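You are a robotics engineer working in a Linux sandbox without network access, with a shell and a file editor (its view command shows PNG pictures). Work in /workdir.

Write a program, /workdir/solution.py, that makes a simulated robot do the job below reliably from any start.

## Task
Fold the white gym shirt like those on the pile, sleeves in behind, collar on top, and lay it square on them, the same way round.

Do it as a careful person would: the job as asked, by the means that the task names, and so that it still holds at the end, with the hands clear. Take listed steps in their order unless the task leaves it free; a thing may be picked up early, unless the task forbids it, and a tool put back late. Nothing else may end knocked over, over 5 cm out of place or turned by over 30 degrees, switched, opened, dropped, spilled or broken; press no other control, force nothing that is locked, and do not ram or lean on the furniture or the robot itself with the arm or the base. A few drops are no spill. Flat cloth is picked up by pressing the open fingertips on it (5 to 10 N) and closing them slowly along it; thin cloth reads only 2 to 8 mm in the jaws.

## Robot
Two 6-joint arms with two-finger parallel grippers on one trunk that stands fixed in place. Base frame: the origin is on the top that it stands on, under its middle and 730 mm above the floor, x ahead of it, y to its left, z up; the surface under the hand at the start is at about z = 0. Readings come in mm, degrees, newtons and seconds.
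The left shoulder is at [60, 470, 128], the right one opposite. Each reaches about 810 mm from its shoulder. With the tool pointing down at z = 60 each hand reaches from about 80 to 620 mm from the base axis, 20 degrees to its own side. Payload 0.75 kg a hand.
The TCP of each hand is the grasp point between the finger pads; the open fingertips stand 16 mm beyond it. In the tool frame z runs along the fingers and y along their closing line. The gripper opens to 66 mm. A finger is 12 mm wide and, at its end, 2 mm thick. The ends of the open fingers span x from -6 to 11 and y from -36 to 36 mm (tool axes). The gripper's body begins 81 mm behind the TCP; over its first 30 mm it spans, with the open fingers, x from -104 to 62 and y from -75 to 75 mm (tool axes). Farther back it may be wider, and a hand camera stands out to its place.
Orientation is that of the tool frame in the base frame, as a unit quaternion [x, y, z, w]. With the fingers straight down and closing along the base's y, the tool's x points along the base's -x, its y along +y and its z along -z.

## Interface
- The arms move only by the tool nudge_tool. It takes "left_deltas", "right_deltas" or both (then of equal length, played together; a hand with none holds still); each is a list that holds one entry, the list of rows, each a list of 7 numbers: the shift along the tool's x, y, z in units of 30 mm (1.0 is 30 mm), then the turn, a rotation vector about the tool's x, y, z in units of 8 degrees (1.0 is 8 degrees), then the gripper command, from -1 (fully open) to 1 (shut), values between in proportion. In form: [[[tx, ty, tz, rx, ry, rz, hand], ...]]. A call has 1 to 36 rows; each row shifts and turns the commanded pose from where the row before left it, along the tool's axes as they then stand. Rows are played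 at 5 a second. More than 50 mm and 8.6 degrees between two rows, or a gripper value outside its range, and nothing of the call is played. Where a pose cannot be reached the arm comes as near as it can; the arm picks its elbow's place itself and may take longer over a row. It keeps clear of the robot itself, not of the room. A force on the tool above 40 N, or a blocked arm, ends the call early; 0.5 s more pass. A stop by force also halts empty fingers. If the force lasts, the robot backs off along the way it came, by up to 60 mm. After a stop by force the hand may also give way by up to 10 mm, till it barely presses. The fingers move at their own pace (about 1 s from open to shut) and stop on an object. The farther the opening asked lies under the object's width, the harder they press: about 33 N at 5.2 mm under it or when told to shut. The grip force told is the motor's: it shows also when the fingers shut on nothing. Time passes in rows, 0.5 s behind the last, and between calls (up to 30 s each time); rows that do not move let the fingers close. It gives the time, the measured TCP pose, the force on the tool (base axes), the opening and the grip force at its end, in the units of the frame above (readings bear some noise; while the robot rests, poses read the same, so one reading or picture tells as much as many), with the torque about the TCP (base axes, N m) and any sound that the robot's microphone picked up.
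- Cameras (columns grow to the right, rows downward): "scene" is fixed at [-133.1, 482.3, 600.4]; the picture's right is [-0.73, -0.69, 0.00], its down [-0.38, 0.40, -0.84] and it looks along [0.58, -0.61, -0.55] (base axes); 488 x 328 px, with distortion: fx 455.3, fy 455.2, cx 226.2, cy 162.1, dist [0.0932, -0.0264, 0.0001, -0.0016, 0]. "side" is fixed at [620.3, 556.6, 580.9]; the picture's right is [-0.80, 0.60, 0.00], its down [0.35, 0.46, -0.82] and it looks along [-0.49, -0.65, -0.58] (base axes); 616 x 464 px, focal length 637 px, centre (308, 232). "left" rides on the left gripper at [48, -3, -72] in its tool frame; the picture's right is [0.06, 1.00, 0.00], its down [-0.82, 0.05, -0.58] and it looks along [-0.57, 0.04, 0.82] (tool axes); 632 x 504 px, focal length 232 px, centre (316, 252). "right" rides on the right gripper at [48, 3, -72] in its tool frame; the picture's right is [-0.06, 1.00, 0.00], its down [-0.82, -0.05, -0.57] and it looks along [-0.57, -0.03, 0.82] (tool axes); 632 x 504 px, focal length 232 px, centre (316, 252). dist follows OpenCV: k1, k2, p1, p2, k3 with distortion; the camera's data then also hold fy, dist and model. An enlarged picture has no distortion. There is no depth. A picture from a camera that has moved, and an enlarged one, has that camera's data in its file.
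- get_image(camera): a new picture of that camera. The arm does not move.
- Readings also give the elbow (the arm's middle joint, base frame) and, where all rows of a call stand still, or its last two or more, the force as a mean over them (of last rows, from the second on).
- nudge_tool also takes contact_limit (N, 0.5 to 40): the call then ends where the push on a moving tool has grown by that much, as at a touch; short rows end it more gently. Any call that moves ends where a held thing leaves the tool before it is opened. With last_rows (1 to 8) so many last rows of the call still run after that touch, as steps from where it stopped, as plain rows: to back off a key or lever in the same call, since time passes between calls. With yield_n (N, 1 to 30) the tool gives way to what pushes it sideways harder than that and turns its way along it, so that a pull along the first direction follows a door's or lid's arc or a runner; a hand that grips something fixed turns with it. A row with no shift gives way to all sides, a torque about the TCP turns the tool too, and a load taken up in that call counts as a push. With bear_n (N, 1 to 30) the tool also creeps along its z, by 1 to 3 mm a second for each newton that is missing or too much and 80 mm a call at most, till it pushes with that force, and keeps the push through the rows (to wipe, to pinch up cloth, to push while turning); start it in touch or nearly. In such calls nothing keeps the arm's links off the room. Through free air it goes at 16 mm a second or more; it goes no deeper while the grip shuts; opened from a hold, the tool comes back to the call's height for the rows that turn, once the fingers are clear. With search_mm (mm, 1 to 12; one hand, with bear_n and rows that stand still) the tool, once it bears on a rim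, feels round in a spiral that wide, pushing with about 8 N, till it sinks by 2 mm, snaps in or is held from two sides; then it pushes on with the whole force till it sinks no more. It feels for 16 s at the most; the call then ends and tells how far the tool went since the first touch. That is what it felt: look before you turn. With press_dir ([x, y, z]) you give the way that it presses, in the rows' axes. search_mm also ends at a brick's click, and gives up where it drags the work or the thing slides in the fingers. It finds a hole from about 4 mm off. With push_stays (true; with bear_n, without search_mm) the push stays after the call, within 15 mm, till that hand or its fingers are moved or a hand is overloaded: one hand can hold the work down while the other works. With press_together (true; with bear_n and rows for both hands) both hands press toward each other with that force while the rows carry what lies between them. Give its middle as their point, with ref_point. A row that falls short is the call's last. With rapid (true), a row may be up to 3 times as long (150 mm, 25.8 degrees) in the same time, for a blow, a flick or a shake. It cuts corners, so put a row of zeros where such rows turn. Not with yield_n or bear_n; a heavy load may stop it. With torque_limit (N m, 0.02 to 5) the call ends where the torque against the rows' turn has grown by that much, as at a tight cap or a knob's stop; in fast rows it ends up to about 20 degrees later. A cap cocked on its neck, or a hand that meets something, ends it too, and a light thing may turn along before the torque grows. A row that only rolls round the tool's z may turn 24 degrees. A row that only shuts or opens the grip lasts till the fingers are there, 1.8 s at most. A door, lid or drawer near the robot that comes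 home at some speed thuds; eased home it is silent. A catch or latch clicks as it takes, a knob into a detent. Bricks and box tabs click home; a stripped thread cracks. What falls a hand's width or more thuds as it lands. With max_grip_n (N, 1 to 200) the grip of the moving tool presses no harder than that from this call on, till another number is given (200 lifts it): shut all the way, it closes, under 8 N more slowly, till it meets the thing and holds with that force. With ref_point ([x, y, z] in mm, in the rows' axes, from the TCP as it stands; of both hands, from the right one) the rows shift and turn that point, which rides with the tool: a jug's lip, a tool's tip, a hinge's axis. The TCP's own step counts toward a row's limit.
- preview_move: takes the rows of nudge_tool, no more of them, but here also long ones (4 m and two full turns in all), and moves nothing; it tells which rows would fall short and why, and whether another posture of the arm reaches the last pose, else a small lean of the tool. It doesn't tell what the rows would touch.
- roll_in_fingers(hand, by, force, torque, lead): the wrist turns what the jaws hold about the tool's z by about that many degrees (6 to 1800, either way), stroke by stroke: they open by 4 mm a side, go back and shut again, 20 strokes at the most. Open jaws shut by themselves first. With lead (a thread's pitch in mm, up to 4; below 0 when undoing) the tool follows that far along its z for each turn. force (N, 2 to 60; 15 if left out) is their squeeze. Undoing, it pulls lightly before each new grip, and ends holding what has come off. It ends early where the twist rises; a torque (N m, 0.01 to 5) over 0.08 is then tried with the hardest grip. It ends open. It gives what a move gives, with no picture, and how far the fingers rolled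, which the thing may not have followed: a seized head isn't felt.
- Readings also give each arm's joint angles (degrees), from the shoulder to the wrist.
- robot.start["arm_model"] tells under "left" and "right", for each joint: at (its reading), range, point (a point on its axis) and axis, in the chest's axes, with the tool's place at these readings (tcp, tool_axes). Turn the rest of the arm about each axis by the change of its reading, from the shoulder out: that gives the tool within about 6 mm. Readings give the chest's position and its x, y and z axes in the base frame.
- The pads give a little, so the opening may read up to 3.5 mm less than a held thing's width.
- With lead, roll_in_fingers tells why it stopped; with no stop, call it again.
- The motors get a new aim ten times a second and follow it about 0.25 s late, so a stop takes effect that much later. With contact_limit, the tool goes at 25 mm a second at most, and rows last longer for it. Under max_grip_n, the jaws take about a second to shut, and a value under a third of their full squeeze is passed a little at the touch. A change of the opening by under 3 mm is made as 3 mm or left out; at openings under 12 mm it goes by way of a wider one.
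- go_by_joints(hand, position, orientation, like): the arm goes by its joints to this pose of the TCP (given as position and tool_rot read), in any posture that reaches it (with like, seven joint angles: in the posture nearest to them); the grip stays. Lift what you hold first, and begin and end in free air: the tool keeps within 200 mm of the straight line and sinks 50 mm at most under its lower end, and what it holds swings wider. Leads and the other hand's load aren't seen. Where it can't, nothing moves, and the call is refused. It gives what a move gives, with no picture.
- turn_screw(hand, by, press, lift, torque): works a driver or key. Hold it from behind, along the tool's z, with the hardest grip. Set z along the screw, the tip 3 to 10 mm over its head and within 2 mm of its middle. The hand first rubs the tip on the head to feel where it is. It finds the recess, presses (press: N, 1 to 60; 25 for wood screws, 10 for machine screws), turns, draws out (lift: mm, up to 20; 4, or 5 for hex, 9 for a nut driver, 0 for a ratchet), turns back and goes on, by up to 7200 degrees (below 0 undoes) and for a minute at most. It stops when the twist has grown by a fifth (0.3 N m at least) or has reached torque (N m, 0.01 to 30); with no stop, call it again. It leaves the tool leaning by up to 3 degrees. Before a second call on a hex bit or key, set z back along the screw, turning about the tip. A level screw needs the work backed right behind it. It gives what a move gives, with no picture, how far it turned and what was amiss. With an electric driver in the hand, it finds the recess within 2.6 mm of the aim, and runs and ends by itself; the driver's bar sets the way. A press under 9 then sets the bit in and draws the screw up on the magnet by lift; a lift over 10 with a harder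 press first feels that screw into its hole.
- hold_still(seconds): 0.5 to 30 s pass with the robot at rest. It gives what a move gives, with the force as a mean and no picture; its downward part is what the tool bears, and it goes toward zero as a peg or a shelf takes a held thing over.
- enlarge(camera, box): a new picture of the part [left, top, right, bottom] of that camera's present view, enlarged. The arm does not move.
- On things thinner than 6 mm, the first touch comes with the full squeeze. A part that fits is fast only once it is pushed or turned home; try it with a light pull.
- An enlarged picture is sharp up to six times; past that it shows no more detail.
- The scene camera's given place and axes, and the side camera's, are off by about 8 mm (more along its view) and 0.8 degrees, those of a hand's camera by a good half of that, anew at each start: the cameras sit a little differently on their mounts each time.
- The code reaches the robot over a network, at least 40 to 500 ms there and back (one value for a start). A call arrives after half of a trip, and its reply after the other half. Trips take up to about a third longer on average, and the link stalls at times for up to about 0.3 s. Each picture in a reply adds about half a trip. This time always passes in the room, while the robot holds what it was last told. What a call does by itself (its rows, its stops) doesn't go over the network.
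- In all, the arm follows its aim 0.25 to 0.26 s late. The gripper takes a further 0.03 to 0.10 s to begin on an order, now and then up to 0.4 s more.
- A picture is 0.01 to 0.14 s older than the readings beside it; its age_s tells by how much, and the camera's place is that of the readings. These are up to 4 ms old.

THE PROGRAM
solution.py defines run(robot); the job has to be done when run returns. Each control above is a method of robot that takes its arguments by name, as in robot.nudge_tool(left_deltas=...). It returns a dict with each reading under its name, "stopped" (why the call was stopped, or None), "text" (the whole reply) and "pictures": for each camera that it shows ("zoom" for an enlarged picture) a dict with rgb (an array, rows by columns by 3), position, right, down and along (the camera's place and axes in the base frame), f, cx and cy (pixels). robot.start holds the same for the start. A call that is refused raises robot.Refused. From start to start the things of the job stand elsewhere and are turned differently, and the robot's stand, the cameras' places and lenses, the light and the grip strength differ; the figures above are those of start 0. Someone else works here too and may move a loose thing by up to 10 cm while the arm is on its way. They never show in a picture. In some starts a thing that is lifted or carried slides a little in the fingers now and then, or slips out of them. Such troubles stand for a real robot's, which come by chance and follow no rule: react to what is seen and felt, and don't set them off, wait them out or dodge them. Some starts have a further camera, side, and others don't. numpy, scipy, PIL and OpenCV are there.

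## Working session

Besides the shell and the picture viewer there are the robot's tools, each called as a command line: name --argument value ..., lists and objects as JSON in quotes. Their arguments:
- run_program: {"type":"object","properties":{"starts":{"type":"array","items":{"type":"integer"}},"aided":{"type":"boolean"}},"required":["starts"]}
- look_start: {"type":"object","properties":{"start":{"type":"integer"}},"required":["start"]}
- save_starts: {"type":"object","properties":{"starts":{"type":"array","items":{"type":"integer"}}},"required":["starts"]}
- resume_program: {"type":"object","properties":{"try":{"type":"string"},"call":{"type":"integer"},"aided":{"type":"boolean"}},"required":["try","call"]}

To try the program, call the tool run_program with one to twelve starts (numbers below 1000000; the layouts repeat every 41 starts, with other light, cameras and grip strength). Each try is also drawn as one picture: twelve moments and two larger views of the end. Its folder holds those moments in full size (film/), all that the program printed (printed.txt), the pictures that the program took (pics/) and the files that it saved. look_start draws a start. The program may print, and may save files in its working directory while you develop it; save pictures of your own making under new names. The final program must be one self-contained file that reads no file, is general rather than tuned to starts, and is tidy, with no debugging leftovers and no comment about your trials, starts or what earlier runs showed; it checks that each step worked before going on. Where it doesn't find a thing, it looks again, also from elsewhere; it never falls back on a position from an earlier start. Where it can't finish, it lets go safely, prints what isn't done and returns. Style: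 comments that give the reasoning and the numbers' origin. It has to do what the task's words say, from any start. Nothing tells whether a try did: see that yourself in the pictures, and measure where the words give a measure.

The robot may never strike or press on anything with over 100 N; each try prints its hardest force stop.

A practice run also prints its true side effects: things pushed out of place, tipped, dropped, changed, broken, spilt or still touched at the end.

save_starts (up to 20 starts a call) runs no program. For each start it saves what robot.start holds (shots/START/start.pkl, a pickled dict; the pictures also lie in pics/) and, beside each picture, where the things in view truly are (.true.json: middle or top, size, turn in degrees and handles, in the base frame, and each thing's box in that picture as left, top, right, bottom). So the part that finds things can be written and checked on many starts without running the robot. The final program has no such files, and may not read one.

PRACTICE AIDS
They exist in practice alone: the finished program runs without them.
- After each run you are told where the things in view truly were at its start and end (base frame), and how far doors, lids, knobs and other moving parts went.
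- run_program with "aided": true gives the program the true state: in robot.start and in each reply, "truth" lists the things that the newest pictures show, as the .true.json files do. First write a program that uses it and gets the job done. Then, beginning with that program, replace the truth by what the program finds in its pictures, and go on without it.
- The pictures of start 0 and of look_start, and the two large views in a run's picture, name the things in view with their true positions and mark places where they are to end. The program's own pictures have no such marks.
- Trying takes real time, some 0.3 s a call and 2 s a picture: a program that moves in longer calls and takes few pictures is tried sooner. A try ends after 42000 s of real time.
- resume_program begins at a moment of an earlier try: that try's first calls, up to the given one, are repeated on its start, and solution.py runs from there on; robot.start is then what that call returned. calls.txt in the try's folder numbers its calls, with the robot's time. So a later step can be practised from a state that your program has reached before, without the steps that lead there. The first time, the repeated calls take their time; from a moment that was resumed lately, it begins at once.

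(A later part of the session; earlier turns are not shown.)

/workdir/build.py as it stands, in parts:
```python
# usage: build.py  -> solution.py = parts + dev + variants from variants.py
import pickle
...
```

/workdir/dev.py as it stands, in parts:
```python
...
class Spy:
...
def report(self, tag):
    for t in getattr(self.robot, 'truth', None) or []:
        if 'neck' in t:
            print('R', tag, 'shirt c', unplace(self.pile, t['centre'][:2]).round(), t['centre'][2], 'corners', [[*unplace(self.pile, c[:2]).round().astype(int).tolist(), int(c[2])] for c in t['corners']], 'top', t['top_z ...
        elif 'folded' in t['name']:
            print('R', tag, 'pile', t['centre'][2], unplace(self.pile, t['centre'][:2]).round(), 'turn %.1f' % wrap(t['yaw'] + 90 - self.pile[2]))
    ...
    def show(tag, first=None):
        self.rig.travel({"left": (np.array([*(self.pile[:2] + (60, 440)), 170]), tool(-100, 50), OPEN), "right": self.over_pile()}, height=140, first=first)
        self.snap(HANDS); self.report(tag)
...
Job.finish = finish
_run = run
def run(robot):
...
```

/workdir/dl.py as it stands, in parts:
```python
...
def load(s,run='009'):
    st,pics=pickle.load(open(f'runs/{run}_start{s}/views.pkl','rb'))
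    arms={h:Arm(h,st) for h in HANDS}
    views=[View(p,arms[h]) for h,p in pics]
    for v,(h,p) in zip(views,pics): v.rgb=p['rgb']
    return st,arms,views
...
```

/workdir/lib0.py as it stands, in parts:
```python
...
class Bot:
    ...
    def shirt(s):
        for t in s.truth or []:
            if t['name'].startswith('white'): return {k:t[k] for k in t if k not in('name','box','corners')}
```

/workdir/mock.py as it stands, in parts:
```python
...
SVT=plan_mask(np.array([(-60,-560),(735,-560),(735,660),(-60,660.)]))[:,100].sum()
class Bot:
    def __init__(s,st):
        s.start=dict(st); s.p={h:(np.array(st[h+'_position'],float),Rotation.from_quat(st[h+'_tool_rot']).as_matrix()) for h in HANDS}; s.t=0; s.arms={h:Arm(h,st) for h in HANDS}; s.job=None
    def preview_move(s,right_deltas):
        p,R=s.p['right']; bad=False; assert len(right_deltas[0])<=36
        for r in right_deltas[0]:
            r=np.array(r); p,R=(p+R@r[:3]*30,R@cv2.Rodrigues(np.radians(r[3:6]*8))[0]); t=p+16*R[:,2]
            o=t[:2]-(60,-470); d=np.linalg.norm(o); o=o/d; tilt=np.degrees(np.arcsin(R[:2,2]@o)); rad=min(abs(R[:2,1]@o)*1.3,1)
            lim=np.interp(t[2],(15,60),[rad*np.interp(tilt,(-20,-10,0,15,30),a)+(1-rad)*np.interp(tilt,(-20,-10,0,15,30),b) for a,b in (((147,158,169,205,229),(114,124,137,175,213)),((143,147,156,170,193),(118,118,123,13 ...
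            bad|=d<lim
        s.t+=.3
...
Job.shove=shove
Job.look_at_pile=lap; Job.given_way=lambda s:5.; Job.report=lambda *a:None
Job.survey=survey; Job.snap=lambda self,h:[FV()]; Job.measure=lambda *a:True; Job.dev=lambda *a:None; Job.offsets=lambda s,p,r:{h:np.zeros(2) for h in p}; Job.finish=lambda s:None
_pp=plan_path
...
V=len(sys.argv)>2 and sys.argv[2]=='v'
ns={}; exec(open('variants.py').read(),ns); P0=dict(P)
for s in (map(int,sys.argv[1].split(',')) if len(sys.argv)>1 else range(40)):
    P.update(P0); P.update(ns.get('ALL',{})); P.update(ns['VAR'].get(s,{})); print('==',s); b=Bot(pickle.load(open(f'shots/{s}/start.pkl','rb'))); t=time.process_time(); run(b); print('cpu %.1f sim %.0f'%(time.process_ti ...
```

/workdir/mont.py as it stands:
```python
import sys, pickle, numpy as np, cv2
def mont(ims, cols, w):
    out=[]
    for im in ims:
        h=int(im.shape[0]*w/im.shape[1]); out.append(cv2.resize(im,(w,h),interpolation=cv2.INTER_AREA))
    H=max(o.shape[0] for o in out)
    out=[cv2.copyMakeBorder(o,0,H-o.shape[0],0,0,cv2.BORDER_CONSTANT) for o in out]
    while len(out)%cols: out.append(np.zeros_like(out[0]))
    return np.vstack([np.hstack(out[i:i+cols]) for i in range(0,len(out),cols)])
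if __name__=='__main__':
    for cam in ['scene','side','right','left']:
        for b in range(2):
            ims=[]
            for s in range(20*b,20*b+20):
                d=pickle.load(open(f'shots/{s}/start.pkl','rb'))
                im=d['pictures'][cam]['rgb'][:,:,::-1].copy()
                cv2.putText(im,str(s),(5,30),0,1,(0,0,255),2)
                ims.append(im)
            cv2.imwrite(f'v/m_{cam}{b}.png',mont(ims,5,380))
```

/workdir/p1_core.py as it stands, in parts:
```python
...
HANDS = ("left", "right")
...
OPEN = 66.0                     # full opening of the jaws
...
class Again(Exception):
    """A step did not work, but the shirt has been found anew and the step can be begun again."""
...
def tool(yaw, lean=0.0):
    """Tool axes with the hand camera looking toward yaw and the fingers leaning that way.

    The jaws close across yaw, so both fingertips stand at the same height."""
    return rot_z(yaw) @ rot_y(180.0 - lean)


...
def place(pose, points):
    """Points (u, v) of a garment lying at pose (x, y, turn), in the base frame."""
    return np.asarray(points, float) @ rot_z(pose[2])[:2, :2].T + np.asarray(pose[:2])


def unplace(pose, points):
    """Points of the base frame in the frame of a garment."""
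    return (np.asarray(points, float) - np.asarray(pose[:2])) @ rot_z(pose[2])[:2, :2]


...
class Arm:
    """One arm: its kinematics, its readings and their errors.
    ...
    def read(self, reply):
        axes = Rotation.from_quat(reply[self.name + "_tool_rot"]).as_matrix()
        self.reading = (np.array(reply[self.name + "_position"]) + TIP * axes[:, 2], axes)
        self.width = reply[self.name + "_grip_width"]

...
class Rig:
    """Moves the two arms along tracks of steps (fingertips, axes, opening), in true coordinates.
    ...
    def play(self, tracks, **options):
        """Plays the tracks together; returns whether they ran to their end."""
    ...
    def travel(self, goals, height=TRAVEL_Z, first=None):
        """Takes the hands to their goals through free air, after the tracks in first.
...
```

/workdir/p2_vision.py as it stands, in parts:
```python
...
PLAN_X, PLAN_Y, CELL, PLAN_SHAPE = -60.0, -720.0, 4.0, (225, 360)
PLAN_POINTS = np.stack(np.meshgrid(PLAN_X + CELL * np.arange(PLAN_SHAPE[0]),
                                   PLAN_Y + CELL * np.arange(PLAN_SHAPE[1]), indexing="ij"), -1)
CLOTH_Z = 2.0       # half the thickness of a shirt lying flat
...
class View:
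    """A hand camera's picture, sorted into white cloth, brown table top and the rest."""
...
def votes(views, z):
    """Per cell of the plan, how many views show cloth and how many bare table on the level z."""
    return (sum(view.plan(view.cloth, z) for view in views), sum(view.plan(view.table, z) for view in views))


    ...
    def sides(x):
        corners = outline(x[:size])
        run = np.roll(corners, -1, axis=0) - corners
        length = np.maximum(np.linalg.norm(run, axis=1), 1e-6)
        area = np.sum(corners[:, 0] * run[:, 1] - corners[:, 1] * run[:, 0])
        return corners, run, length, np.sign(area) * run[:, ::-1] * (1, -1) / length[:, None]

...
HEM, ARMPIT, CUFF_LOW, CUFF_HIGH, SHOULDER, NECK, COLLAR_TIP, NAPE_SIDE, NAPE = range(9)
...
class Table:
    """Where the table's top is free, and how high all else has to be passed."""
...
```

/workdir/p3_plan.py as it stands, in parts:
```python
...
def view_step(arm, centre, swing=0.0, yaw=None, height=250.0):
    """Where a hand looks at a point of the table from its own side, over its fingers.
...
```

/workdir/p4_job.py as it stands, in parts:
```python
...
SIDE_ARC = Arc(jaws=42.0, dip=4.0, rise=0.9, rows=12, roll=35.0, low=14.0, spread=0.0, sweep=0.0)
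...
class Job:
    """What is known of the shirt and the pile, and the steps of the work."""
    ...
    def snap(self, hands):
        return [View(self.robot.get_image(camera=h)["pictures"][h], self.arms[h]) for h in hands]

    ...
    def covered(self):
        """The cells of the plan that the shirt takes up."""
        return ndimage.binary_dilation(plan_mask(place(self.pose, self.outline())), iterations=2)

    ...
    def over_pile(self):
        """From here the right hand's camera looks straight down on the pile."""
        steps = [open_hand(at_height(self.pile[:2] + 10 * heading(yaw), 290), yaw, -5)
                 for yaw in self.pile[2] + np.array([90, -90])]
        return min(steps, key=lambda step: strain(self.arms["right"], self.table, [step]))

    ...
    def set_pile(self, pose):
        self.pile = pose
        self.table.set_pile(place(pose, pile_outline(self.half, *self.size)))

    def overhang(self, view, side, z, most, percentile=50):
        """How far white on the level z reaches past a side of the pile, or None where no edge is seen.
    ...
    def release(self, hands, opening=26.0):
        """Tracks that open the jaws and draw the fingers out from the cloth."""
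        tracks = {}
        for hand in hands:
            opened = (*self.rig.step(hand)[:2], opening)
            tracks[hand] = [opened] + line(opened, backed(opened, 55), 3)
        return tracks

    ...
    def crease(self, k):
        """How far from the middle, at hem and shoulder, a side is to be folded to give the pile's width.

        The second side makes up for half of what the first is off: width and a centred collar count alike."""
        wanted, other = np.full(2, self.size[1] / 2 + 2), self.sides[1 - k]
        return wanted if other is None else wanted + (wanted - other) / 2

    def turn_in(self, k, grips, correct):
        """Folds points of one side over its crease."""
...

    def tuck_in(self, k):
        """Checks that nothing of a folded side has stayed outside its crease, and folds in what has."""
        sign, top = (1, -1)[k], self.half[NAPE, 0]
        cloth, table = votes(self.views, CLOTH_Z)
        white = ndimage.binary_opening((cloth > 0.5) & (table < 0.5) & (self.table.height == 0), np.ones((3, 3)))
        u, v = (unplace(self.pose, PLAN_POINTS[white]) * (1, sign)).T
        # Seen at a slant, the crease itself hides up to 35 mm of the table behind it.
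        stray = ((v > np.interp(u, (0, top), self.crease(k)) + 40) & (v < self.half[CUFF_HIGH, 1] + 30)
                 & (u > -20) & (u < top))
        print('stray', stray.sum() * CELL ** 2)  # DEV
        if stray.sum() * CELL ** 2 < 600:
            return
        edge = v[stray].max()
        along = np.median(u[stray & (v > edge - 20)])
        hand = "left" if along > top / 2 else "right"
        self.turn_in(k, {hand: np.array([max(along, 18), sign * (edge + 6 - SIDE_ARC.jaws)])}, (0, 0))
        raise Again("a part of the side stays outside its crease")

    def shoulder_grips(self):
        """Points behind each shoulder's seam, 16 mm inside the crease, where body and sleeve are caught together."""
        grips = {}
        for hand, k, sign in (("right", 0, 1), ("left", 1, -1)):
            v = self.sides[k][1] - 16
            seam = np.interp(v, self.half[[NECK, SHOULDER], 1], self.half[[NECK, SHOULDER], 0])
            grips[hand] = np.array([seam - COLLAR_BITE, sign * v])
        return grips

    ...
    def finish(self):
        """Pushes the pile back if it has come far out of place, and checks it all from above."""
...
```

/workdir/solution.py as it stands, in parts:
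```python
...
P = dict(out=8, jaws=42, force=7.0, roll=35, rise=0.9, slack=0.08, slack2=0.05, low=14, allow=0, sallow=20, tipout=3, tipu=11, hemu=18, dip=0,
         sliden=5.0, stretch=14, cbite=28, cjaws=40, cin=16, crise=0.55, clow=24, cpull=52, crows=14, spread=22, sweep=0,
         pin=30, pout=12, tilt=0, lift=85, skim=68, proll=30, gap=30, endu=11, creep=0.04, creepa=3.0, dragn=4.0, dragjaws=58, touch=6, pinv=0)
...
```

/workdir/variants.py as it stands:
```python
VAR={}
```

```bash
        tracks = {h: [(at_height(place(self.pose, (50, sign * v)), self.radius), tool(self.pose[2] - sign * 90, 32), 45.0)
                      for v in range(52, 85, 8)] for h, sign in (("left", 1), ("right", -1))}
        self.rig.travel({h: backed(track[0], 45) for h, track in tracks.items()}, height=50)
        self.look(self.stroke(tracks, 3.0), ["half"])

    # ------------------------------------------------------------ laying on the pile

    def beyond_pile(self):
        """The pose, in line with the pile, from which the folded shirt is drawn onto it."""
        return np.array([*place(self.pile, ((self.size[0] + self.package[0]) / 2 + GAP, 0)), self.pile[2]])

    def shove(self, start, end):
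        """Pushes the pile along its length with the open fingertips, which slide on the table.

        start and end give the u of the edge they meet. Returns False if there is no room for that."""
        arm, way = self.arms["right"], np.sign(end - start)
        for lean, flip in product((20, 10), (1, -1)):
            axes = tool(self.pile[2] + 90 - 90 * way * flip, lean * flip)
            # The fingers come down well clear of the edge, and touch it with their sides, 6 mm from their middle.
            marks = np.linspace(start - way * 34, end - way * 6, int(abs(end - start) / 12) + 4)
            track = [(at_height(place(self.pile, (u, 0)), 0), axes, OPEN) for u in marks]
            above = (track[0][0] + 45 * UP, axes, OPEN)
            route = self.rig.route("right", self.rig.step("right"), above, 130)
            if strain(arm, self.table, track) < 2 and self.rig.allows("right", route[1:] + [track[0], track[-1]]):
                print('shove', start, end, lean, flip)  # DEV
                self.rig.travel({"right": above}, height=130)
                self.stroke({"right": track}, 2.0)
                away = (at_height(place(self.pile, (end - way * 20, 0)), 70), axes, OPEN)
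                self.rig.play({"right": line(self.rig.step("right"), away, 3)})
                return True
        print('no shove')  # DEV
        return False

    def make_room(self):
        """Draws the pile nearer if the shirt would not fit between it and the wall."""
        lack = (place(self.beyond_pile(), self.outline())[:, 0].max() - self.table.far) / heading(self.pile[2])[0]
        print('lack', lack)  # DEV
        before = self.pile
        if lack > 0 and self.shove(self.size[0] / 2 + 10, self.size[0] / 2 - lack + 3):
            self.look_at_pile()
            self.drawn -= unplace(before, self.pile[:2])[0]

    def line_up(self):
        """Slides the folded shirt to the collar's end of the pile, in line with it."""
        for _ in range(4):
            self.look_at_pile()
            self.make_room()
            goal = self.beyond_pile()
            off, skew = goal[:2] - self.pose[:2], wrap(goal[2] - self.pose[2])
            print('beside', unplace((0, 0, goal[2]), -off), -skew)  # DEV
            along, aside = unplace((0, 0, goal[2]), off)
            # Drawn by one end, the shirt trails into line, which takes up what is left within these limits.
            if -25 < along < 10 and abs(aside) < 14 and abs(skew) < 6:
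                return
            # The fingertips creep on the cloth, so they go a little further than the shirt is to.
            goal += (*off * 0.04, np.clip(skew, -3, 3))
            path = plan_path(self.table, self.outline(), self.pose, goal)
            spot = plan_contact(self.arms["right"], path, (-10, 0), np.c_[np.arange(-60, 0, 10.0), np.zeros(6)])
            self.drag(path, {"right": spot}, 58.0, 4.0, self.pile[2])

    def take_end(self, on_pile):
        """Pinches the middle of the folded end with the right hand, the only one that reaches the pile."""
        self.pinch({"right": np.array([BITE - self.package[0] / 2, 3.0])}, {"right": tool(self.pose[2] + 90)},
                   self.pose[2] + 180, BITE + 12, (0, 0) if on_pile else (1, 0), PILE_TOP if on_pile else 0.0)

    def draw_on(self):
        """Draws the pinched end over the pile to its near end, so that the shirt trails flat behind it."""
        arm = self.arms["right"]
        (start, aside), skew = unplace(self.pile, arm.pose[0][:2]), wrap(self.pose[2] - self.pile[2])
        # The hand ends 17 mm nearer than where its bite belongs, for the pinch holds cloth back.
        rim, end = self.size[0] / 2, BITE - 17 - self.package[0] / 2
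        marks = (end + 44, PULL_MID, rim - 30)

        def over(u, z, tilt):
            """The hand comes into line with the pile by degrees; its fingers trail by tilt."""
            left = np.interp(start - u, (25, 145), (1, 0))
            turn = self.pile[2] + left * skew
            return at_height(place(self.pile, (u, 6 + left * (aside - 6))), z), tipped(tool(turn + 90), turn, tilt), 0.0

        def pull(*corners):
            """Goes at 28 mm a row, too slowly to billow the cloth; returns whether it is still held."""
            track = [self.rig.step("right")]
            for corner in corners:
                track += line(track[-1], corner, int(np.linalg.norm(corner[0] - track[-1][0]) / 28) + 1)
            self.rig.play({"right": track[1:]})
            return arm.width >= HELD

        # The first lift has a call of its own, which takes up the slack left from pressing.
        if not pull(over(start - 12, min(np.interp(start, marks, PULL_Z), 85), 8)):
            return
        way = [u for u in (start - 30, *marks[::-1]) if marks[0] <= u <= start - 30]
        if way and not pull(*[over(u, np.interp(u, marks, PULL_Z), 18) for u in way]):
            return
        self.report('pull')  # DEV
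        given = self.overhang(self.snap(["right"])[0], 2, PILE_RIM, 70) or 0.0
        if given > 8:       # the pile has come along, by more than the view's own error
            self.drawn += given
            self.set_pile(np.array([*place(self.pile, (-given, 0)), self.pile[2]]))
        # Close to the arm's own foot the hand has to lean away from it, or else stop short.
        for tilt, short in [(0, 0)] + [(-12, short) for short in range(0, 41, 8)]:
            tried = over(end + short - 6, 58, tilt)
            if strain(arm, self.table, [tried]) < 2 and self.rig.allows("right", [tried, backed(tried, 45)]):
                break
        print('nearest', end, tilt, short)  # DEV
        # Going back a little on the way down lays the pinched bit flat and does not move the rest.
        if pull(over(end + short, PILE_TOP + 20, tilt)):
            pull(over(end + short + 18, PILE_TOP + self.radius, tilt))

    def shortfall(self):
        """Looks from above how far the shirt's collar still hangs over the pile's end."""
        self.rig.travel({"right": self.over_pile()}, 140, self.release(["right"], 30.0))
        self.views = self.snap(["right"])
        # Along most of that end the shoulders and the nape lie this far behind the collar's tips.
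        behind = self.half[COLLAR_TIP, 0] - self.half[NAPE, 0]
        short = 0.0
        for _ in range(2):      # the farther the edge hangs over, the lower it lies
            z = np.interp(short, (10, 70), (PILE_TOP + self.radius, self.radius))
            past = self.overhang(self.views[0], 0, z, self.package[0] + 2 * GAP)
            if past is None:
                return self.package[0] + GAP
            short = past + behind
        return short

    def lay(self):
        """Lays the folded shirt on the pile; where it slips or falls short, it is taken up again."""
        self.rig.travel({"left": open_hand(*REST["left"]), "right": self.over_pile()})
        self.line_up()
        self.report('beside')  # DEV
        for attempt in range(3):
            self.take_end(on_pile=attempt > 0)
            self.draw_on()
            short = self.shortfall()
            print('short', short)  # DEV
            self.report('laid')  # DEV
            if short < SQUARE:
                return
            # Hanging down the pile's side takes up to 14 mm of the shirt's length.
            middle = short + (self.size[0] - self.package[0]) / 2 + np.interp(short, (10, 70), (0, 14))
            self.pose = np.array([*place(self.pile, (middle, 0)), self.pile[2]])
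            if middle - self.package[0] / 2 > self.size[0] / 2 - 10:
                self.look(hands=["right"], yaw=self.pile[2])
                raise Again("the shirt slips from the fingers")

    def finish(self):
        """Pushes the pile back if it has come far out of place, and checks it all from above."""
        if self.drawn > 30 and self.shove(-self.size[0] / 2, self.drawn - self.size[0] / 2):
            self.rig.travel({"right": self.over_pile()}, height=140)
            self.views = self.snap(["right"])
            # The pile is taken to have gone as far as its near end is seen to have.
            back = -(self.overhang(self.views[0], 2, PILE_TOP, 70) or -min(self.drawn, 25))
            self.set_pile(np.array([*place(self.pile, (back, 0)), self.pile[2]]))
        if np.abs(self.package - self.size).max() > SQUARE + 8:
            raise Trouble("the shirt is on the pile, but folded to %.0f x %.0f mm" % tuple(self.package))
        worst = max(self.overhang(self.views[0], side, PILE_TOP + self.radius, 150, 90) or 0.0 for side in range(4))
        if worst > SQUARE:
            raise Trouble("the shirt reaches %.0f mm past an edge of the pile" % worst)

    def let_go(self):
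        """Sets down what the hands still hold, and takes them clear."""
        holding = [h for h, arm in self.arms.items() if arm.opening == 0]
        if holding:
            self.press({h: (at_height(self.rig.step(h)[0], self.table.height[cell_of(self.rig.step(h)[0])] + 20),
                            *self.rig.step(h)[1:]) for h in holding}, 2.0)
            self.rig.play(self.release(holding))
        self.rig.travel({h: open_hand(*REST[h]) for h in HANDS}, height=140)


def run(robot):
    job = Job(robot)
    robot.job = job  # DEV
    steps = [("finding the shirt and the pile", job.survey),
             ("folding the first side", job.fold_side, 1), ("folding the first side", job.tuck_in, 1),
             ("folding the second side", job.fold_side, 0), ("folding the second side", job.tuck_in, 0),
             ("finding the pile again", job.look_at_pile),
             ("folding the shirt in half", job.fold_collar), ("smoothing the shirt", job.smooth),
             ("laying the shirt on the pile", job.lay), ("leaving it square on the pile", job.finish)]
    for name, *step in steps:
        try:
            job.persist(*step)
        except (Trouble, robot.Refused) as trouble:
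            print(f"Not done: {name}, and what follows it: {trouble}")
            with suppress(Trouble, robot.Refused):
                job.let_go()
            return
    print("The shirt lies folded on the pile.")
E
python3 - <<'E'
s=open('/workdir/p3_plan.py').read()
a=s.index('def plan_hands'); b=s.index('def view_step')
s=s[:a]+'''def plan_hands(arms, table, outward, arc, track):
    """For each hand how to hold it in a fold whose pinch closes about along the bearing outward.

    A hold is (axes at the pinch, roll, added lean); track(hand, hold, shares) gives its steps. That
    one is chosen which is nearest to upright, square and fully rolled while in reach and clear."""
    turns = [(arc.roll, 0), (arc.roll / 2, 0), (0, 0)] if arc.roll else [(0, 0), (0, 10), (0, 20)]
    options = {hand: [] for hand in arms}
    for hand, arm in arms.items():
        for side, skew, lean, turn in product((90, -90), (0, -15, 15, -30, 30), (0, 10, 20, 28, 35), turns):
            yaw = outward + side + skew
            hold = (tool(yaw, lean), *turn)
            steps = track(hand, hold, np.linspace(0, 1, 5))
            away = abs(wrap(yaw - bearing(steps[0][0] - arm.shoulder)))
            if away < 140:
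                pinch = (steps[0][0] + at_height(heading(outward) * arc.jaws / 2, 0), *steps[0][1:])
                steps = [backed(pinch, ABOVE), pinch, *steps, backed(steps[-1], 45)]
                cost = (skew / 20) ** 2 + (lean / 25) ** 2 + (arc.roll - turn[0]) / 9 + (turn[1] / 12) ** 2
                options[hand].append((cost + strain(arm, table, steps) + beyond(away, 90, 60), hold, steps))
        options[hand] = sorted(options[hand], key=lambda option: option[0])[:25]

    def total(choice):
        gap = min(map(hand_gap, choice[0][2], choice[1][2])) if len(choice) > 1 else np.inf
        return sum(option[0] for option in choice) + beyond(-gap, -30, 8)

    return {hand: option[1] for hand, option in zip(arms, min(product(*options.values()), key=total))}


class Arc(NamedTuple):
    """How an edge is turned over."""
    jaws: float     # opening at the pinch
    dip: float      # tilt at the pinch: the outer finger stands on the table, the inner on cloth
    rise: float     # height, as a share of a half circle's
    rows: int
    roll: float     # how far the fingers roll to point back at the fold
    low: float      # height at which the edge is let go
    spread: float   # how far the hands part
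    sweep: float    # how far both swing toward the left hand at the top


def fold_track(grip, landing, hold, outward, arc, side, shares):
    """Steps that turn a pinched edge over like a page, for the left hand (side 1) or the right (-1).

    The arc is slackened on the way up and down, where a taut flap would drag the rest along."""
    axes, roll, lean = hold
    grip, landing = at_height(grip, CLOTH_Z), at_height(landing, arc.low)
    sideways = at_height(heading(outward - 90), 0)
    steps = []
    for share in shares:
        angle = np.pi * share
        radius = 1 - (0.08 if share < 0.5 else 0.05) * abs(np.sin(2 * angle))
        tip = grip + (landing - grip) * (1 - radius * np.cos(angle)) / 2
        tip += sideways * (side * arc.spread / 2 * min(3 * share, 1)
                           + arc.sweep * np.interp(share, (0.1, 0.55, 0.7, 0.97), (0, 1, 1, 0)))
        tip[2] += arc.rise * np.linalg.norm(landing - grip) / 2 * radius * np.sin(angle)
        leaned = axes @ rot_y(-lean * min(1.5 * share, 1))
        steps.append((tip, tipped(leaned, outward, roll * share - arc.dip * (1 - share)), 0.0))
    return steps


'''+s[b:]
s=s.replace("ABOVE = 65.0 ","MOVED = 160.0           # a thing is sought this far round its last place: 10 cm and a margin\nABOVE = 65.0 ")
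open('/workdir/p3_plan.py','w').write(s)
s=open('/workdir/p1_core.py').read()
s=s.replace("from itertools import product\n","from contextlib import suppress\nfrom itertools import product\nfrom typing import NamedTuple\n")
s=s.replace('''rows = int(np.ceil(max(effort(told[h][-1], goals[h]) for h in tracks) / (3 if "rapid" in options else 1)))''','''rows = int(np.ceil(max(effort(told[h][-1], goals[h]) for h in tracks)))''')
a=s.index('    def travel(self')
s=s[:a]+'''    def travel(self, goals, height=TRAVEL_Z, first=None):
        """Takes the hands to their goals through free air, after the tracks in first.

        A move that is stopped is tried again from where it ended, higher up."""
        for raised in (0, 40, 80):
            if self.play(self._travel_tracks(goals, height + raised, None if raised else first)):
                return
        if any(np.linalg.norm(self.arms[h].pose[0] - goal[0]) > 40 for h, goal in goals.items()):
            raise Trouble("an arm does not get to where it is sent")

    def _travel_tracks(self, goals, height, first):
        first = {h: (first or {}).get(h, [self.step(h)]) for h in goals}
        lead = max(map(len, first.values()))
        routes = {h: self.route(h, first[h][-1], goal, height) for h, goal in goals.items()}
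        cost = {h: np.cumsum([0, *map(effort, r, r[1:])]) for h, r in routes.items()}
        rows = int(np.ceil(1.08 * max(c[-1] for c in cost.values()))) + 1
        tracks = {}
        for h, corners in routes.items():
            marks = np.interp(np.linspace(0, cost[h][-1], rows + 1)[1:], cost[h], np.arange(len(corners)))
            index = np.minimum(marks.astype(int), len(corners) - 2)
            tracks[h] = (first[h] + first[h][-1:] * (lead - len(first[h]))
                         + [between(corners[i], corners[i + 1], m - i) for i, m in zip(index, marks)])[lead == 1:]
        return tracks
'''
open('/workdir/p1_core.py','w').write(s)
E
python3 - <<'E'
# offline check of the stray measure on the stored side folds
import pickle,re,glob,os
os.chdir('/workdir')
exec(''.join(open(f).read() for f in ('p1_core.py','p2_vision.py','p3_plan.py','p4_job.py')))
for d in sorted(glob.glob('runs/024_start*'))+sorted(glob.glob('runs/022_start*')):
    st,err,pics=pickle.load(open(d+'/views.pkl','rb')); arms={h:Arm(h,st) for h in HANDS}
    for h in HANDS: arms[h].errors=err[h]
    V=lambda p:View(dict(p[2],rgb=cv2.imdecode(p[2]['rgb'],1)),arms[p[1]])
    table=Table([V(p) for p in pics[:12]],[a.shoulder for a in arms.values()])
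    out=[]
    for k in (1,0):
        i=[i for i,p in enumerate(pics) if p[3].get('sides') and p[3]['sides'][k] is not None][0]
        j=Job.__new__(Job); j.__dict__.update(pics[i+2][3]); j.table=table; j.set_pile(j.pile); j.views=[V(p) for p in pics[i:i+2]]
        if k==1: j.sides[0]=None
        j.turn_in=lambda k,g,c: print('   would tuck',g)
        try: print(d[5:],k,end=' '); j.tuck_in(k)
        except Again: pass
E
```

```text
024_start411 1 stray 0.0
024_start411 0 stray 2608.0
   would tuck {'left': array([334.47773106, 258.24060373])}
024_start457 1 stray 0.0
024_start457 0 stray 1568.0
   would tuck {'left': array([362.10010856, 257.53342522])}
024_start516 1 stray 0.0
024_start516 0 stray 464.0
024_start553 1 stray 0.0
024_start553 0 stray 1216.0
   would tuck {'right': array([ 31.88268125, 258.32151706])}
024_start608 1 stray 0.0
024_start608 0 stray 0.0
024_start618 1 stray 0.0
024_start618 0 stray 2864.0
   would tuck {'left': array([377.74540535, 257.19764106])}
024_start686 1 stray 0.0
024_start686 0 stray 2128.0
   would tuck {'right': array([ 52.70757411, 255.28288808])}
024_start709 1 stray 0.0
024_start709 0 stray 1824.0
   would tuck {'right': array([ 39.96301471, 257.4861751 ])}
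024_start759 1 stray 0.0
024_start759 0 stray 1456.0
   would tuck {'right': array([ 45.32749172, 254.66595919])}
024_start788 1 stray 0.0
024_start788 0 stray 1408.0
   would tuck {'left': array([327.05251262, 257.60583172])}
024_start837 1 stray 3936.0
   would tuck {'left': array([ 344.01380747, -155.50498242])}
024_start837 0 stray 192.0
024_start888 1 stray 0.0
024_start888 0 stray 2176.0
   would tuck {'right': array([ 32.67846315, 257.14466217])}
022_start1 1 stray 0.0
022_start1 0 stray 0.0
022_start12 1 stray 0.0
022_start12 0 stray 0.0
022_start13 1 stray 0.0
022_start13 0 stray 0.0
022_start20 1 stray 0.0
022_start20 0 stray 0.0
022_start24 1 stray 0.0
022_start24 0 stray 0.0
022_start25 1 stray 0.0
022_start25 0 stray 0.0
022_start3 1 stray 0.0
022_start3 0 stray 0.0
022_start30 1 stray 0.0
022_start30 0 stray 0.0
022_start32 1 stray 0.0
022_start32 0 stray 0.0
022_start34 1 stray 0.0
022_start34 0 stray 0.0
022_start36 1 stray 0.0
022_start36 0 stray 0.0
022_start5 1 stray 0.0
022_start5 0 stray 0.0
```

```bash
cd /workdir; cat > t9.py <<'E'
import pickle,re,glob,os,sys
exec(''.join(open(f).read() for f in ('p1_core.py','p2_vision.py','p3_plan.py','p4_job.py')))
from mont import mont
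ims=[]
for d,k in (('runs/024_start411',0),('runs/024_start709',0),('runs/024_start837',1)):
    st,err,pics=pickle.load(open(d+'/views.pkl','rb')); arms={h:Arm(h,st) for h in HANDS}
    for h in HANDS: arms[h].errors=err[h]
    V=lambda p:View(dict(p[2],rgb=cv2.imdecode(p[2]['rgb'],1)),arms[p[1]])
    i=[i for i,p in enumerate(pics) if p[3].get('sides') and p[3]['sides'][k] is not None][0]
    vs=[V(p) for p in pics[i:i+2]]
    ims+=[cv2.imdecode(p[2]['rgb'],1)[...,::-1].copy() for p in pics[i:i+2]]
    c,t=votes(vs,2.); im=np.dstack([c,t,c*0])*120; ims.append(cv2.resize(im[::-1,::-1][:, 60:320].astype(np.uint8),(632,504)))
cv2.imwrite('v/show.png',mont(ims,3,480))
E
python3 t9.py
```

```text
(no output)
```

View /workdir/v/show.png

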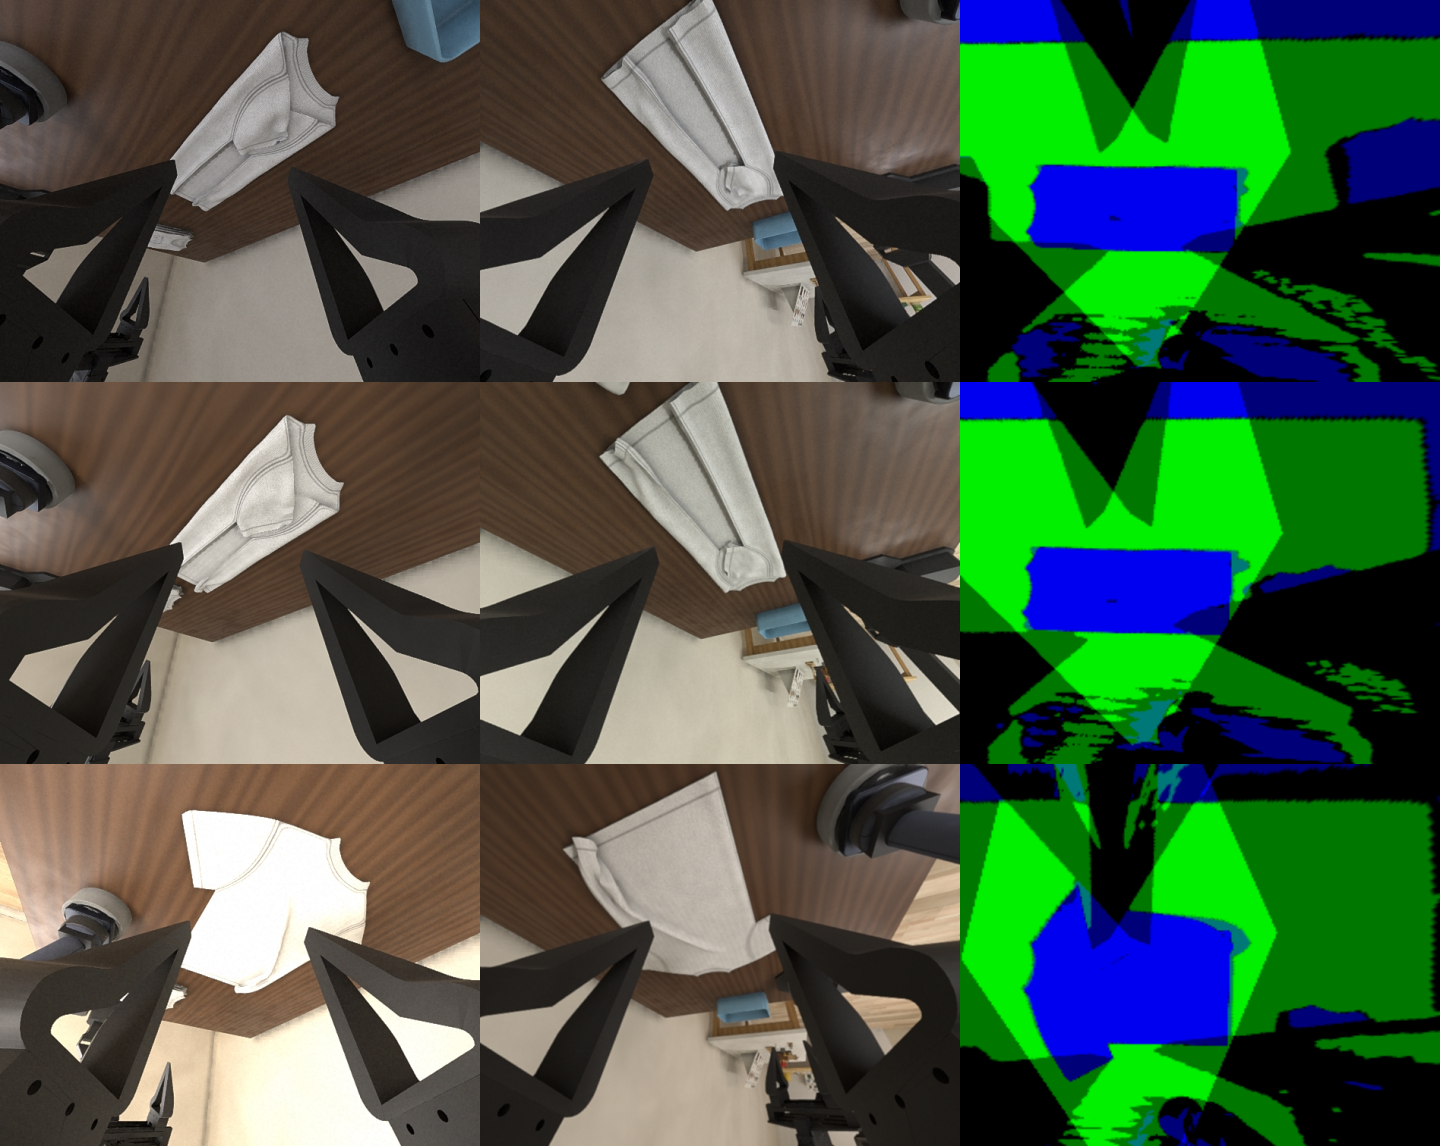

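```bash
cd /workdir; python3 - <<'E'
s=open('p4_job.py').read()
a=s.index('    def tuck_in'); b=s.index('    def shoulder_grips')
s=s[:a]+'''    def stray(self, k):
        """The outermost point of what the views show outside the crease of a folded side, or None."""
        sign, top = (1, -1)[k], self.half[NAPE, 0]
        cloth, table = votes(self.views, CLOTH_Z)
        white = ndimage.binary_opening((cloth > 0.5) & (table < 0.5) & (self.table.height == 0), np.ones((3, 3)))
        # Glare on the wood is white too, but does not hang together with the shirt.
        white = ndimage.binary_propagation(white & self.covered(), mask=white)
        u, v = (unplace(self.pose, PLAN_POINTS[white]) * (1, sign)).T
        # Seen at a slant, the crease itself hides up to 35 mm of the table behind it.
        outside = ((v > np.interp(u, (0, top), self.crease(k)) + 40) & (v < self.half[CUFF_HIGH, 1] + 30)
                   & (u > -20) & (u < top))
        print('stray', outside.sum() * CELL ** 2)  # DEV
        if outside.sum() * CELL ** 2 < 600:
            return None
        edge = v[outside].max()
        return np.array([np.median(u[outside & (v > edge - 20)]), sign * edge])

    def tuck_in(self, k):
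        """Checks that all of a side has gone over, and folds in what has not with the nearer hand."""
        point = self.stray(k)
        if point is None:
            return
        hand = "left" if point[0] > self.half[NAPE, 0] / 2 else "right"
        self.rig.travel({hand: view_step(self.arms[hand], place(self.pose, point), height=200.0)})
        self.views += self.snap([hand])
        point = self.stray(k)
        if point is not None:
            grip = np.array([max(point[0], 18), point[1] - np.sign(point[1]) * (SIDE_ARC.jaws - 6)])
            print('tuck', hand, grip)  # DEV
            self.turn_in(k, {hand: grip}, (0, 0))
            raise Again("a part of the side stays outside its crease")

'''+s[b:]
open('p4_job.py','w').write(s)

d=open('dev.py').read()
a=d.index('def finish(self):'); b=d.index('_run = run')
d=d[:a]+'''TEST = {}
def dev_show(self):
    self.rig.travel({"left": (np.array([*(self.pile[:2] + (60, 440)), 170]), tool(-100, 50), OPEN), "right": self.over_pile()}, height=140)
    self.snap(HANDS); self.report('end')
_fin = Job.finish
def _finish(self):
    try: _fin(self)
    finally: dev_show(self)
Job.finish = _finish
_pinch = Job.pinch
def _pinch2(self, grips, *a, **k):
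    _pinch(self, grips, *a, **k); self.npinch = getattr(self, 'npinch', 0) + 1
    if TEST.get('lose', (0,))[0] == self.npinch:      # practice of the recovery: one hand lets go at once
        h = TEST['lose'][1]; self.rig.play(self.release([h]))
Job.pinch = _pinch2
_turn = Job.turn_in
def _turn2(self, k, grips, correct):
    if TEST.get('only') and TEST['only'][0] == k and len(grips) == 2: h = TEST.pop('only')[1]; grips = {h: grips[h]}
    _turn(self, k, grips, correct)
Job.turn_in = _turn2
_play = Rig.play
def _play2(self, tracks, **o):
    j = self.robot.job
    if TEST.get('drop') and j.package is not None and list(tracks) == ['right'] and not o and len(tracks['right']) > 7 and tracks['right'][0][2] == 0:
        t = tracks['right']; n = TEST.pop('drop'); _play(self, {'right': t[:n]}); return _play(self, {'right': [(*t[n][:2], 15.0), (*t[n][:2], 0.0)][:1]}) and self.arms['right'].__setattr__('width', 0.0)
    return _play(self, tracks, **o)
Rig.play = _play2
'''+d[b:]
open('dev.py','w').write(d)

open('build.py','w').write('''# usage: build.py [final]  -> solution.py = parts (+ dev + variants from variants.py)
import pickle,sys
parts=''.join(open(f).read() for f in ('p1_core.py','p2_vision.py','p3_plan.py','p4_job.py'))
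if sys.argv[1:]==['final']:
    open('solution.py','w').write(''.join(l for l in parts.splitlines(True) if not l.rstrip().endswith('# DEV'))); sys.exit()
ns={}; exec(open('variants.py').read(),ns)
keys={}
for s,v in ns['VAR'].items():
    d=pickle.load(open(f'shots/{s}/start.pkl','rb')); keys[(d['left_position'][0],d['right_position'][1])]=v
src=parts+open('dev.py').read()+f"""
VAR={keys!r}
_run2=run
def run(robot):
    v=VAR.get((robot.start['left_position'][0],robot.start['right_position'][1]),''); print(v)
    exec({ns.get('ALL','')!r}, globals()); exec(v, globals())
    _run2(robot)
"""
open('solution.py','w').write(src); print(list(ns['VAR']))
''')

m=open('mock.py').read()
m=m.replace("Job.look_at_pile=lap; Job.given_way=lambda s:5.;","Job.look_at_pile=lap; Job.overhang=lambda s,v,side,*a:2. if side else -10.; Job.stray=lambda s,k:None;")
m=m.replace("; Job.finish=lambda s:None","")
m=m.replace("ns={}; exec(open('variants.py').read(),ns); P0=dict(P)\n","")
m=m.replace("P.update(P0); P.update(ns.get('ALL',{})); P.update(ns['VAR'].get(s,{})); ","")
m=m.replace("class Bot:\n","class Bot:\n    class Refused(Exception): pass\n")
open('mock.py','w').write(m)
E
python3 - <<'E'
import pickle,re,glob,os
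os.chdir('/workdir')
exec(''.join(open(f).read() for f in ('p1_core.py','p2_vision.py','p3_plan.py','p4_job.py')))
for d in sorted(glob.glob('runs/024_start*')):
    st,err,pics=pickle.load(open(d+'/views.pkl','rb')); arms={h:Arm(h,st) for h in HANDS}
    for h in HANDS: arms[h].errors=err[h]
    V=lambda p:View(dict(p[2],rgb=cv2.imdecode(p[2]['rgb'],1)),arms[p[1]])
    table=Table([V(p) for p in pics[:12]],[a.shoulder for a in arms.values()])
    for k in (1,0):
        i=[i for i,p in enumerate(pics) if p[3].get('sides') and p[3]['sides'][k] is not None][0]
        j=Job.__new__(Job); j.__dict__.update(pics[i+2][3]); j.package=None; j.table=table; j.set_pile(j.pile); j.views=[V(p) for p in pics[i:i+2]]
        if k==1: j.sides[0]=None
        print(d[5:],k,end=' '); j.stray(k)
    p=[p for p in pics if p[1]=='right'][-1]; j.__dict__.update(p[3]); 
    np.set_printoptions(precision=0,suppress=True)
    for side in range(4): j.overhang(V(p),side,54,150,90)
E
python3 mock.py 1,20,24,34 2>&1 | grep -v room | cut -c1-200
```

```text
024_start411 1 stray 0.0
024_start411 0 stray 0.0
overhang 0 33 [-19.  -9.  -4.]
overhang 1 41 [5. 6. 7.]
overhang 2 44 [-3. -2. -1.]
overhang 3 61 [-1.  5.  7.]
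024_start457 1 stray 0.0
024_start457 0 stray 0.0
overhang 0 0 
overhang 1 35 [-0.  2.  4.]
overhang 2 39 [30. 34. 37.]
overhang 3 49 [ 3.  9. 14.]
024_start516 1 stray 0.0
024_start516 0 stray 0.0
overhang 0 44 [-21. -17. -11.]
overhang 1 43 [2. 4. 5.]
overhang 2 45 [-0.  3.  6.]
overhang 3 55 [ 4.  8. 20.]
024_start553 1 stray 0.0
024_start553 0 stray 0.0
overhang 0 44 [-10.  -5.   1.]
overhang 1 40 [2. 6. 9.]
overhang 2 14 [1. 2. 3.]
overhang 3 59 [-0.  7.  9.]
024_start608 1 stray 0.0
024_start608 0 stray 0.0
overhang 0 43 [-15. -10.  -2.]
overhang 1 43 [-10.  -7.  -1.]
overhang 2 45 [-4.  5.  6.]
overhang 3 48 [-7.  2. 14.]
024_start618 1 stray 0.0
024_start618 0 stray 0.0
overhang 0 31 [-20. -14. -11.]
overhang 1 43 [-7. -5. -1.]
overhang 2 27 [-3.  6.  8.]
overhang 3 53 [ 0. 12. 35.]
024_start686 1 stray 0.0
024_start686 0 stray 0.0
overhang 0 40 [-18. -13.  -1.]
overhang 1 43 [2. 4. 6.]
overhang 2 45 [-6.  9. 10.]
overhang 3 55 [-3.  8. 20.]
024_start709 1 stray 0.0
024_start709 0 stray 0.0
overhang 0 40 [-18.  -9.  -2.]
overhang 1 44 [4. 6. 8.]
overhang 2 42 [-4.  3.  9.]
overhang 3 49 [-7. 11. 30.]
024_start759 1 stray 0.0
024_start759 0 stray 0.0
overhang 0 36 [-21.  -1.  18.]
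overhang 1 43 [-2.  7.  8.]
overhang 2 46 [-8. -5. -4.]
overhang 3 51 [-6. 14. 17.]
024_start788 1 stray 0.0
024_start788 0 stray 0.0
overhang 0 44 [-4. -2.  7.]
overhang 1 43 [ 6. 12. 18.]
overhang 2 45 [-8. -1.  2.]
overhang 3 58 [-1.  1.  8.]
024_start837 1 stray 3936.0
024_start837 0 stray 0.0
overhang 0 46 [-11.  -0.  11.]
overhang 1 35 [ 7. 33. 64.]
overhang 2 44 [-8. -3.  2.]
overhang 3 31 [15. 17. 18.]
024_start888 1 stray 0.0
024_start888 0 stray 0.0
overhang 0 5 [-23. -23. -21.]
overhang 1 34 [ 4.  9. 12.]
overhang 2 0 
overhang 3 49 [ 1.  3. 10.]
== 1
Traceback (most recent call last):
  File "/workdir/mock.py", line 77, in <module>
    print('==',s); b=Bot(pickle.load(open(f'shots/{s}/start.pkl','rb'))); t=time.process_time(); run(b); print('cpu %.1f sim %.0f'%(time.process_time()-t,b.t))
                                                                                                 ~~~^^^
  File "<string>", line 1436, in run
  File "<string>", line 887, in persist
  File "/workdir/mock.py", line 54, in survey
    for stop in SURVEY: self.rig.travel({h: (np.array(tip, float), tool(yaw, lean), OPEN) for h, (tip, yaw, lean) in stop.items()})
                        ~~~~~~~~~~~~~~~^^^^^^^^^^^^^^^^^^^^^^^^^^^^^^^^^^^^^^^^^^^^^^^^^^^^^^^^^^^^^^^^^^^^^^^^^^^^^^^^^^^^^^^^^^^^
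  File "<string>", line 289, in travel
  File "<string>", line 248, in play
  File "<string>", line 248, in <genexpr>
  File "<string>", line 252, in _call
  File "/workdir/mock.py", line 42, in nudge_tool
```

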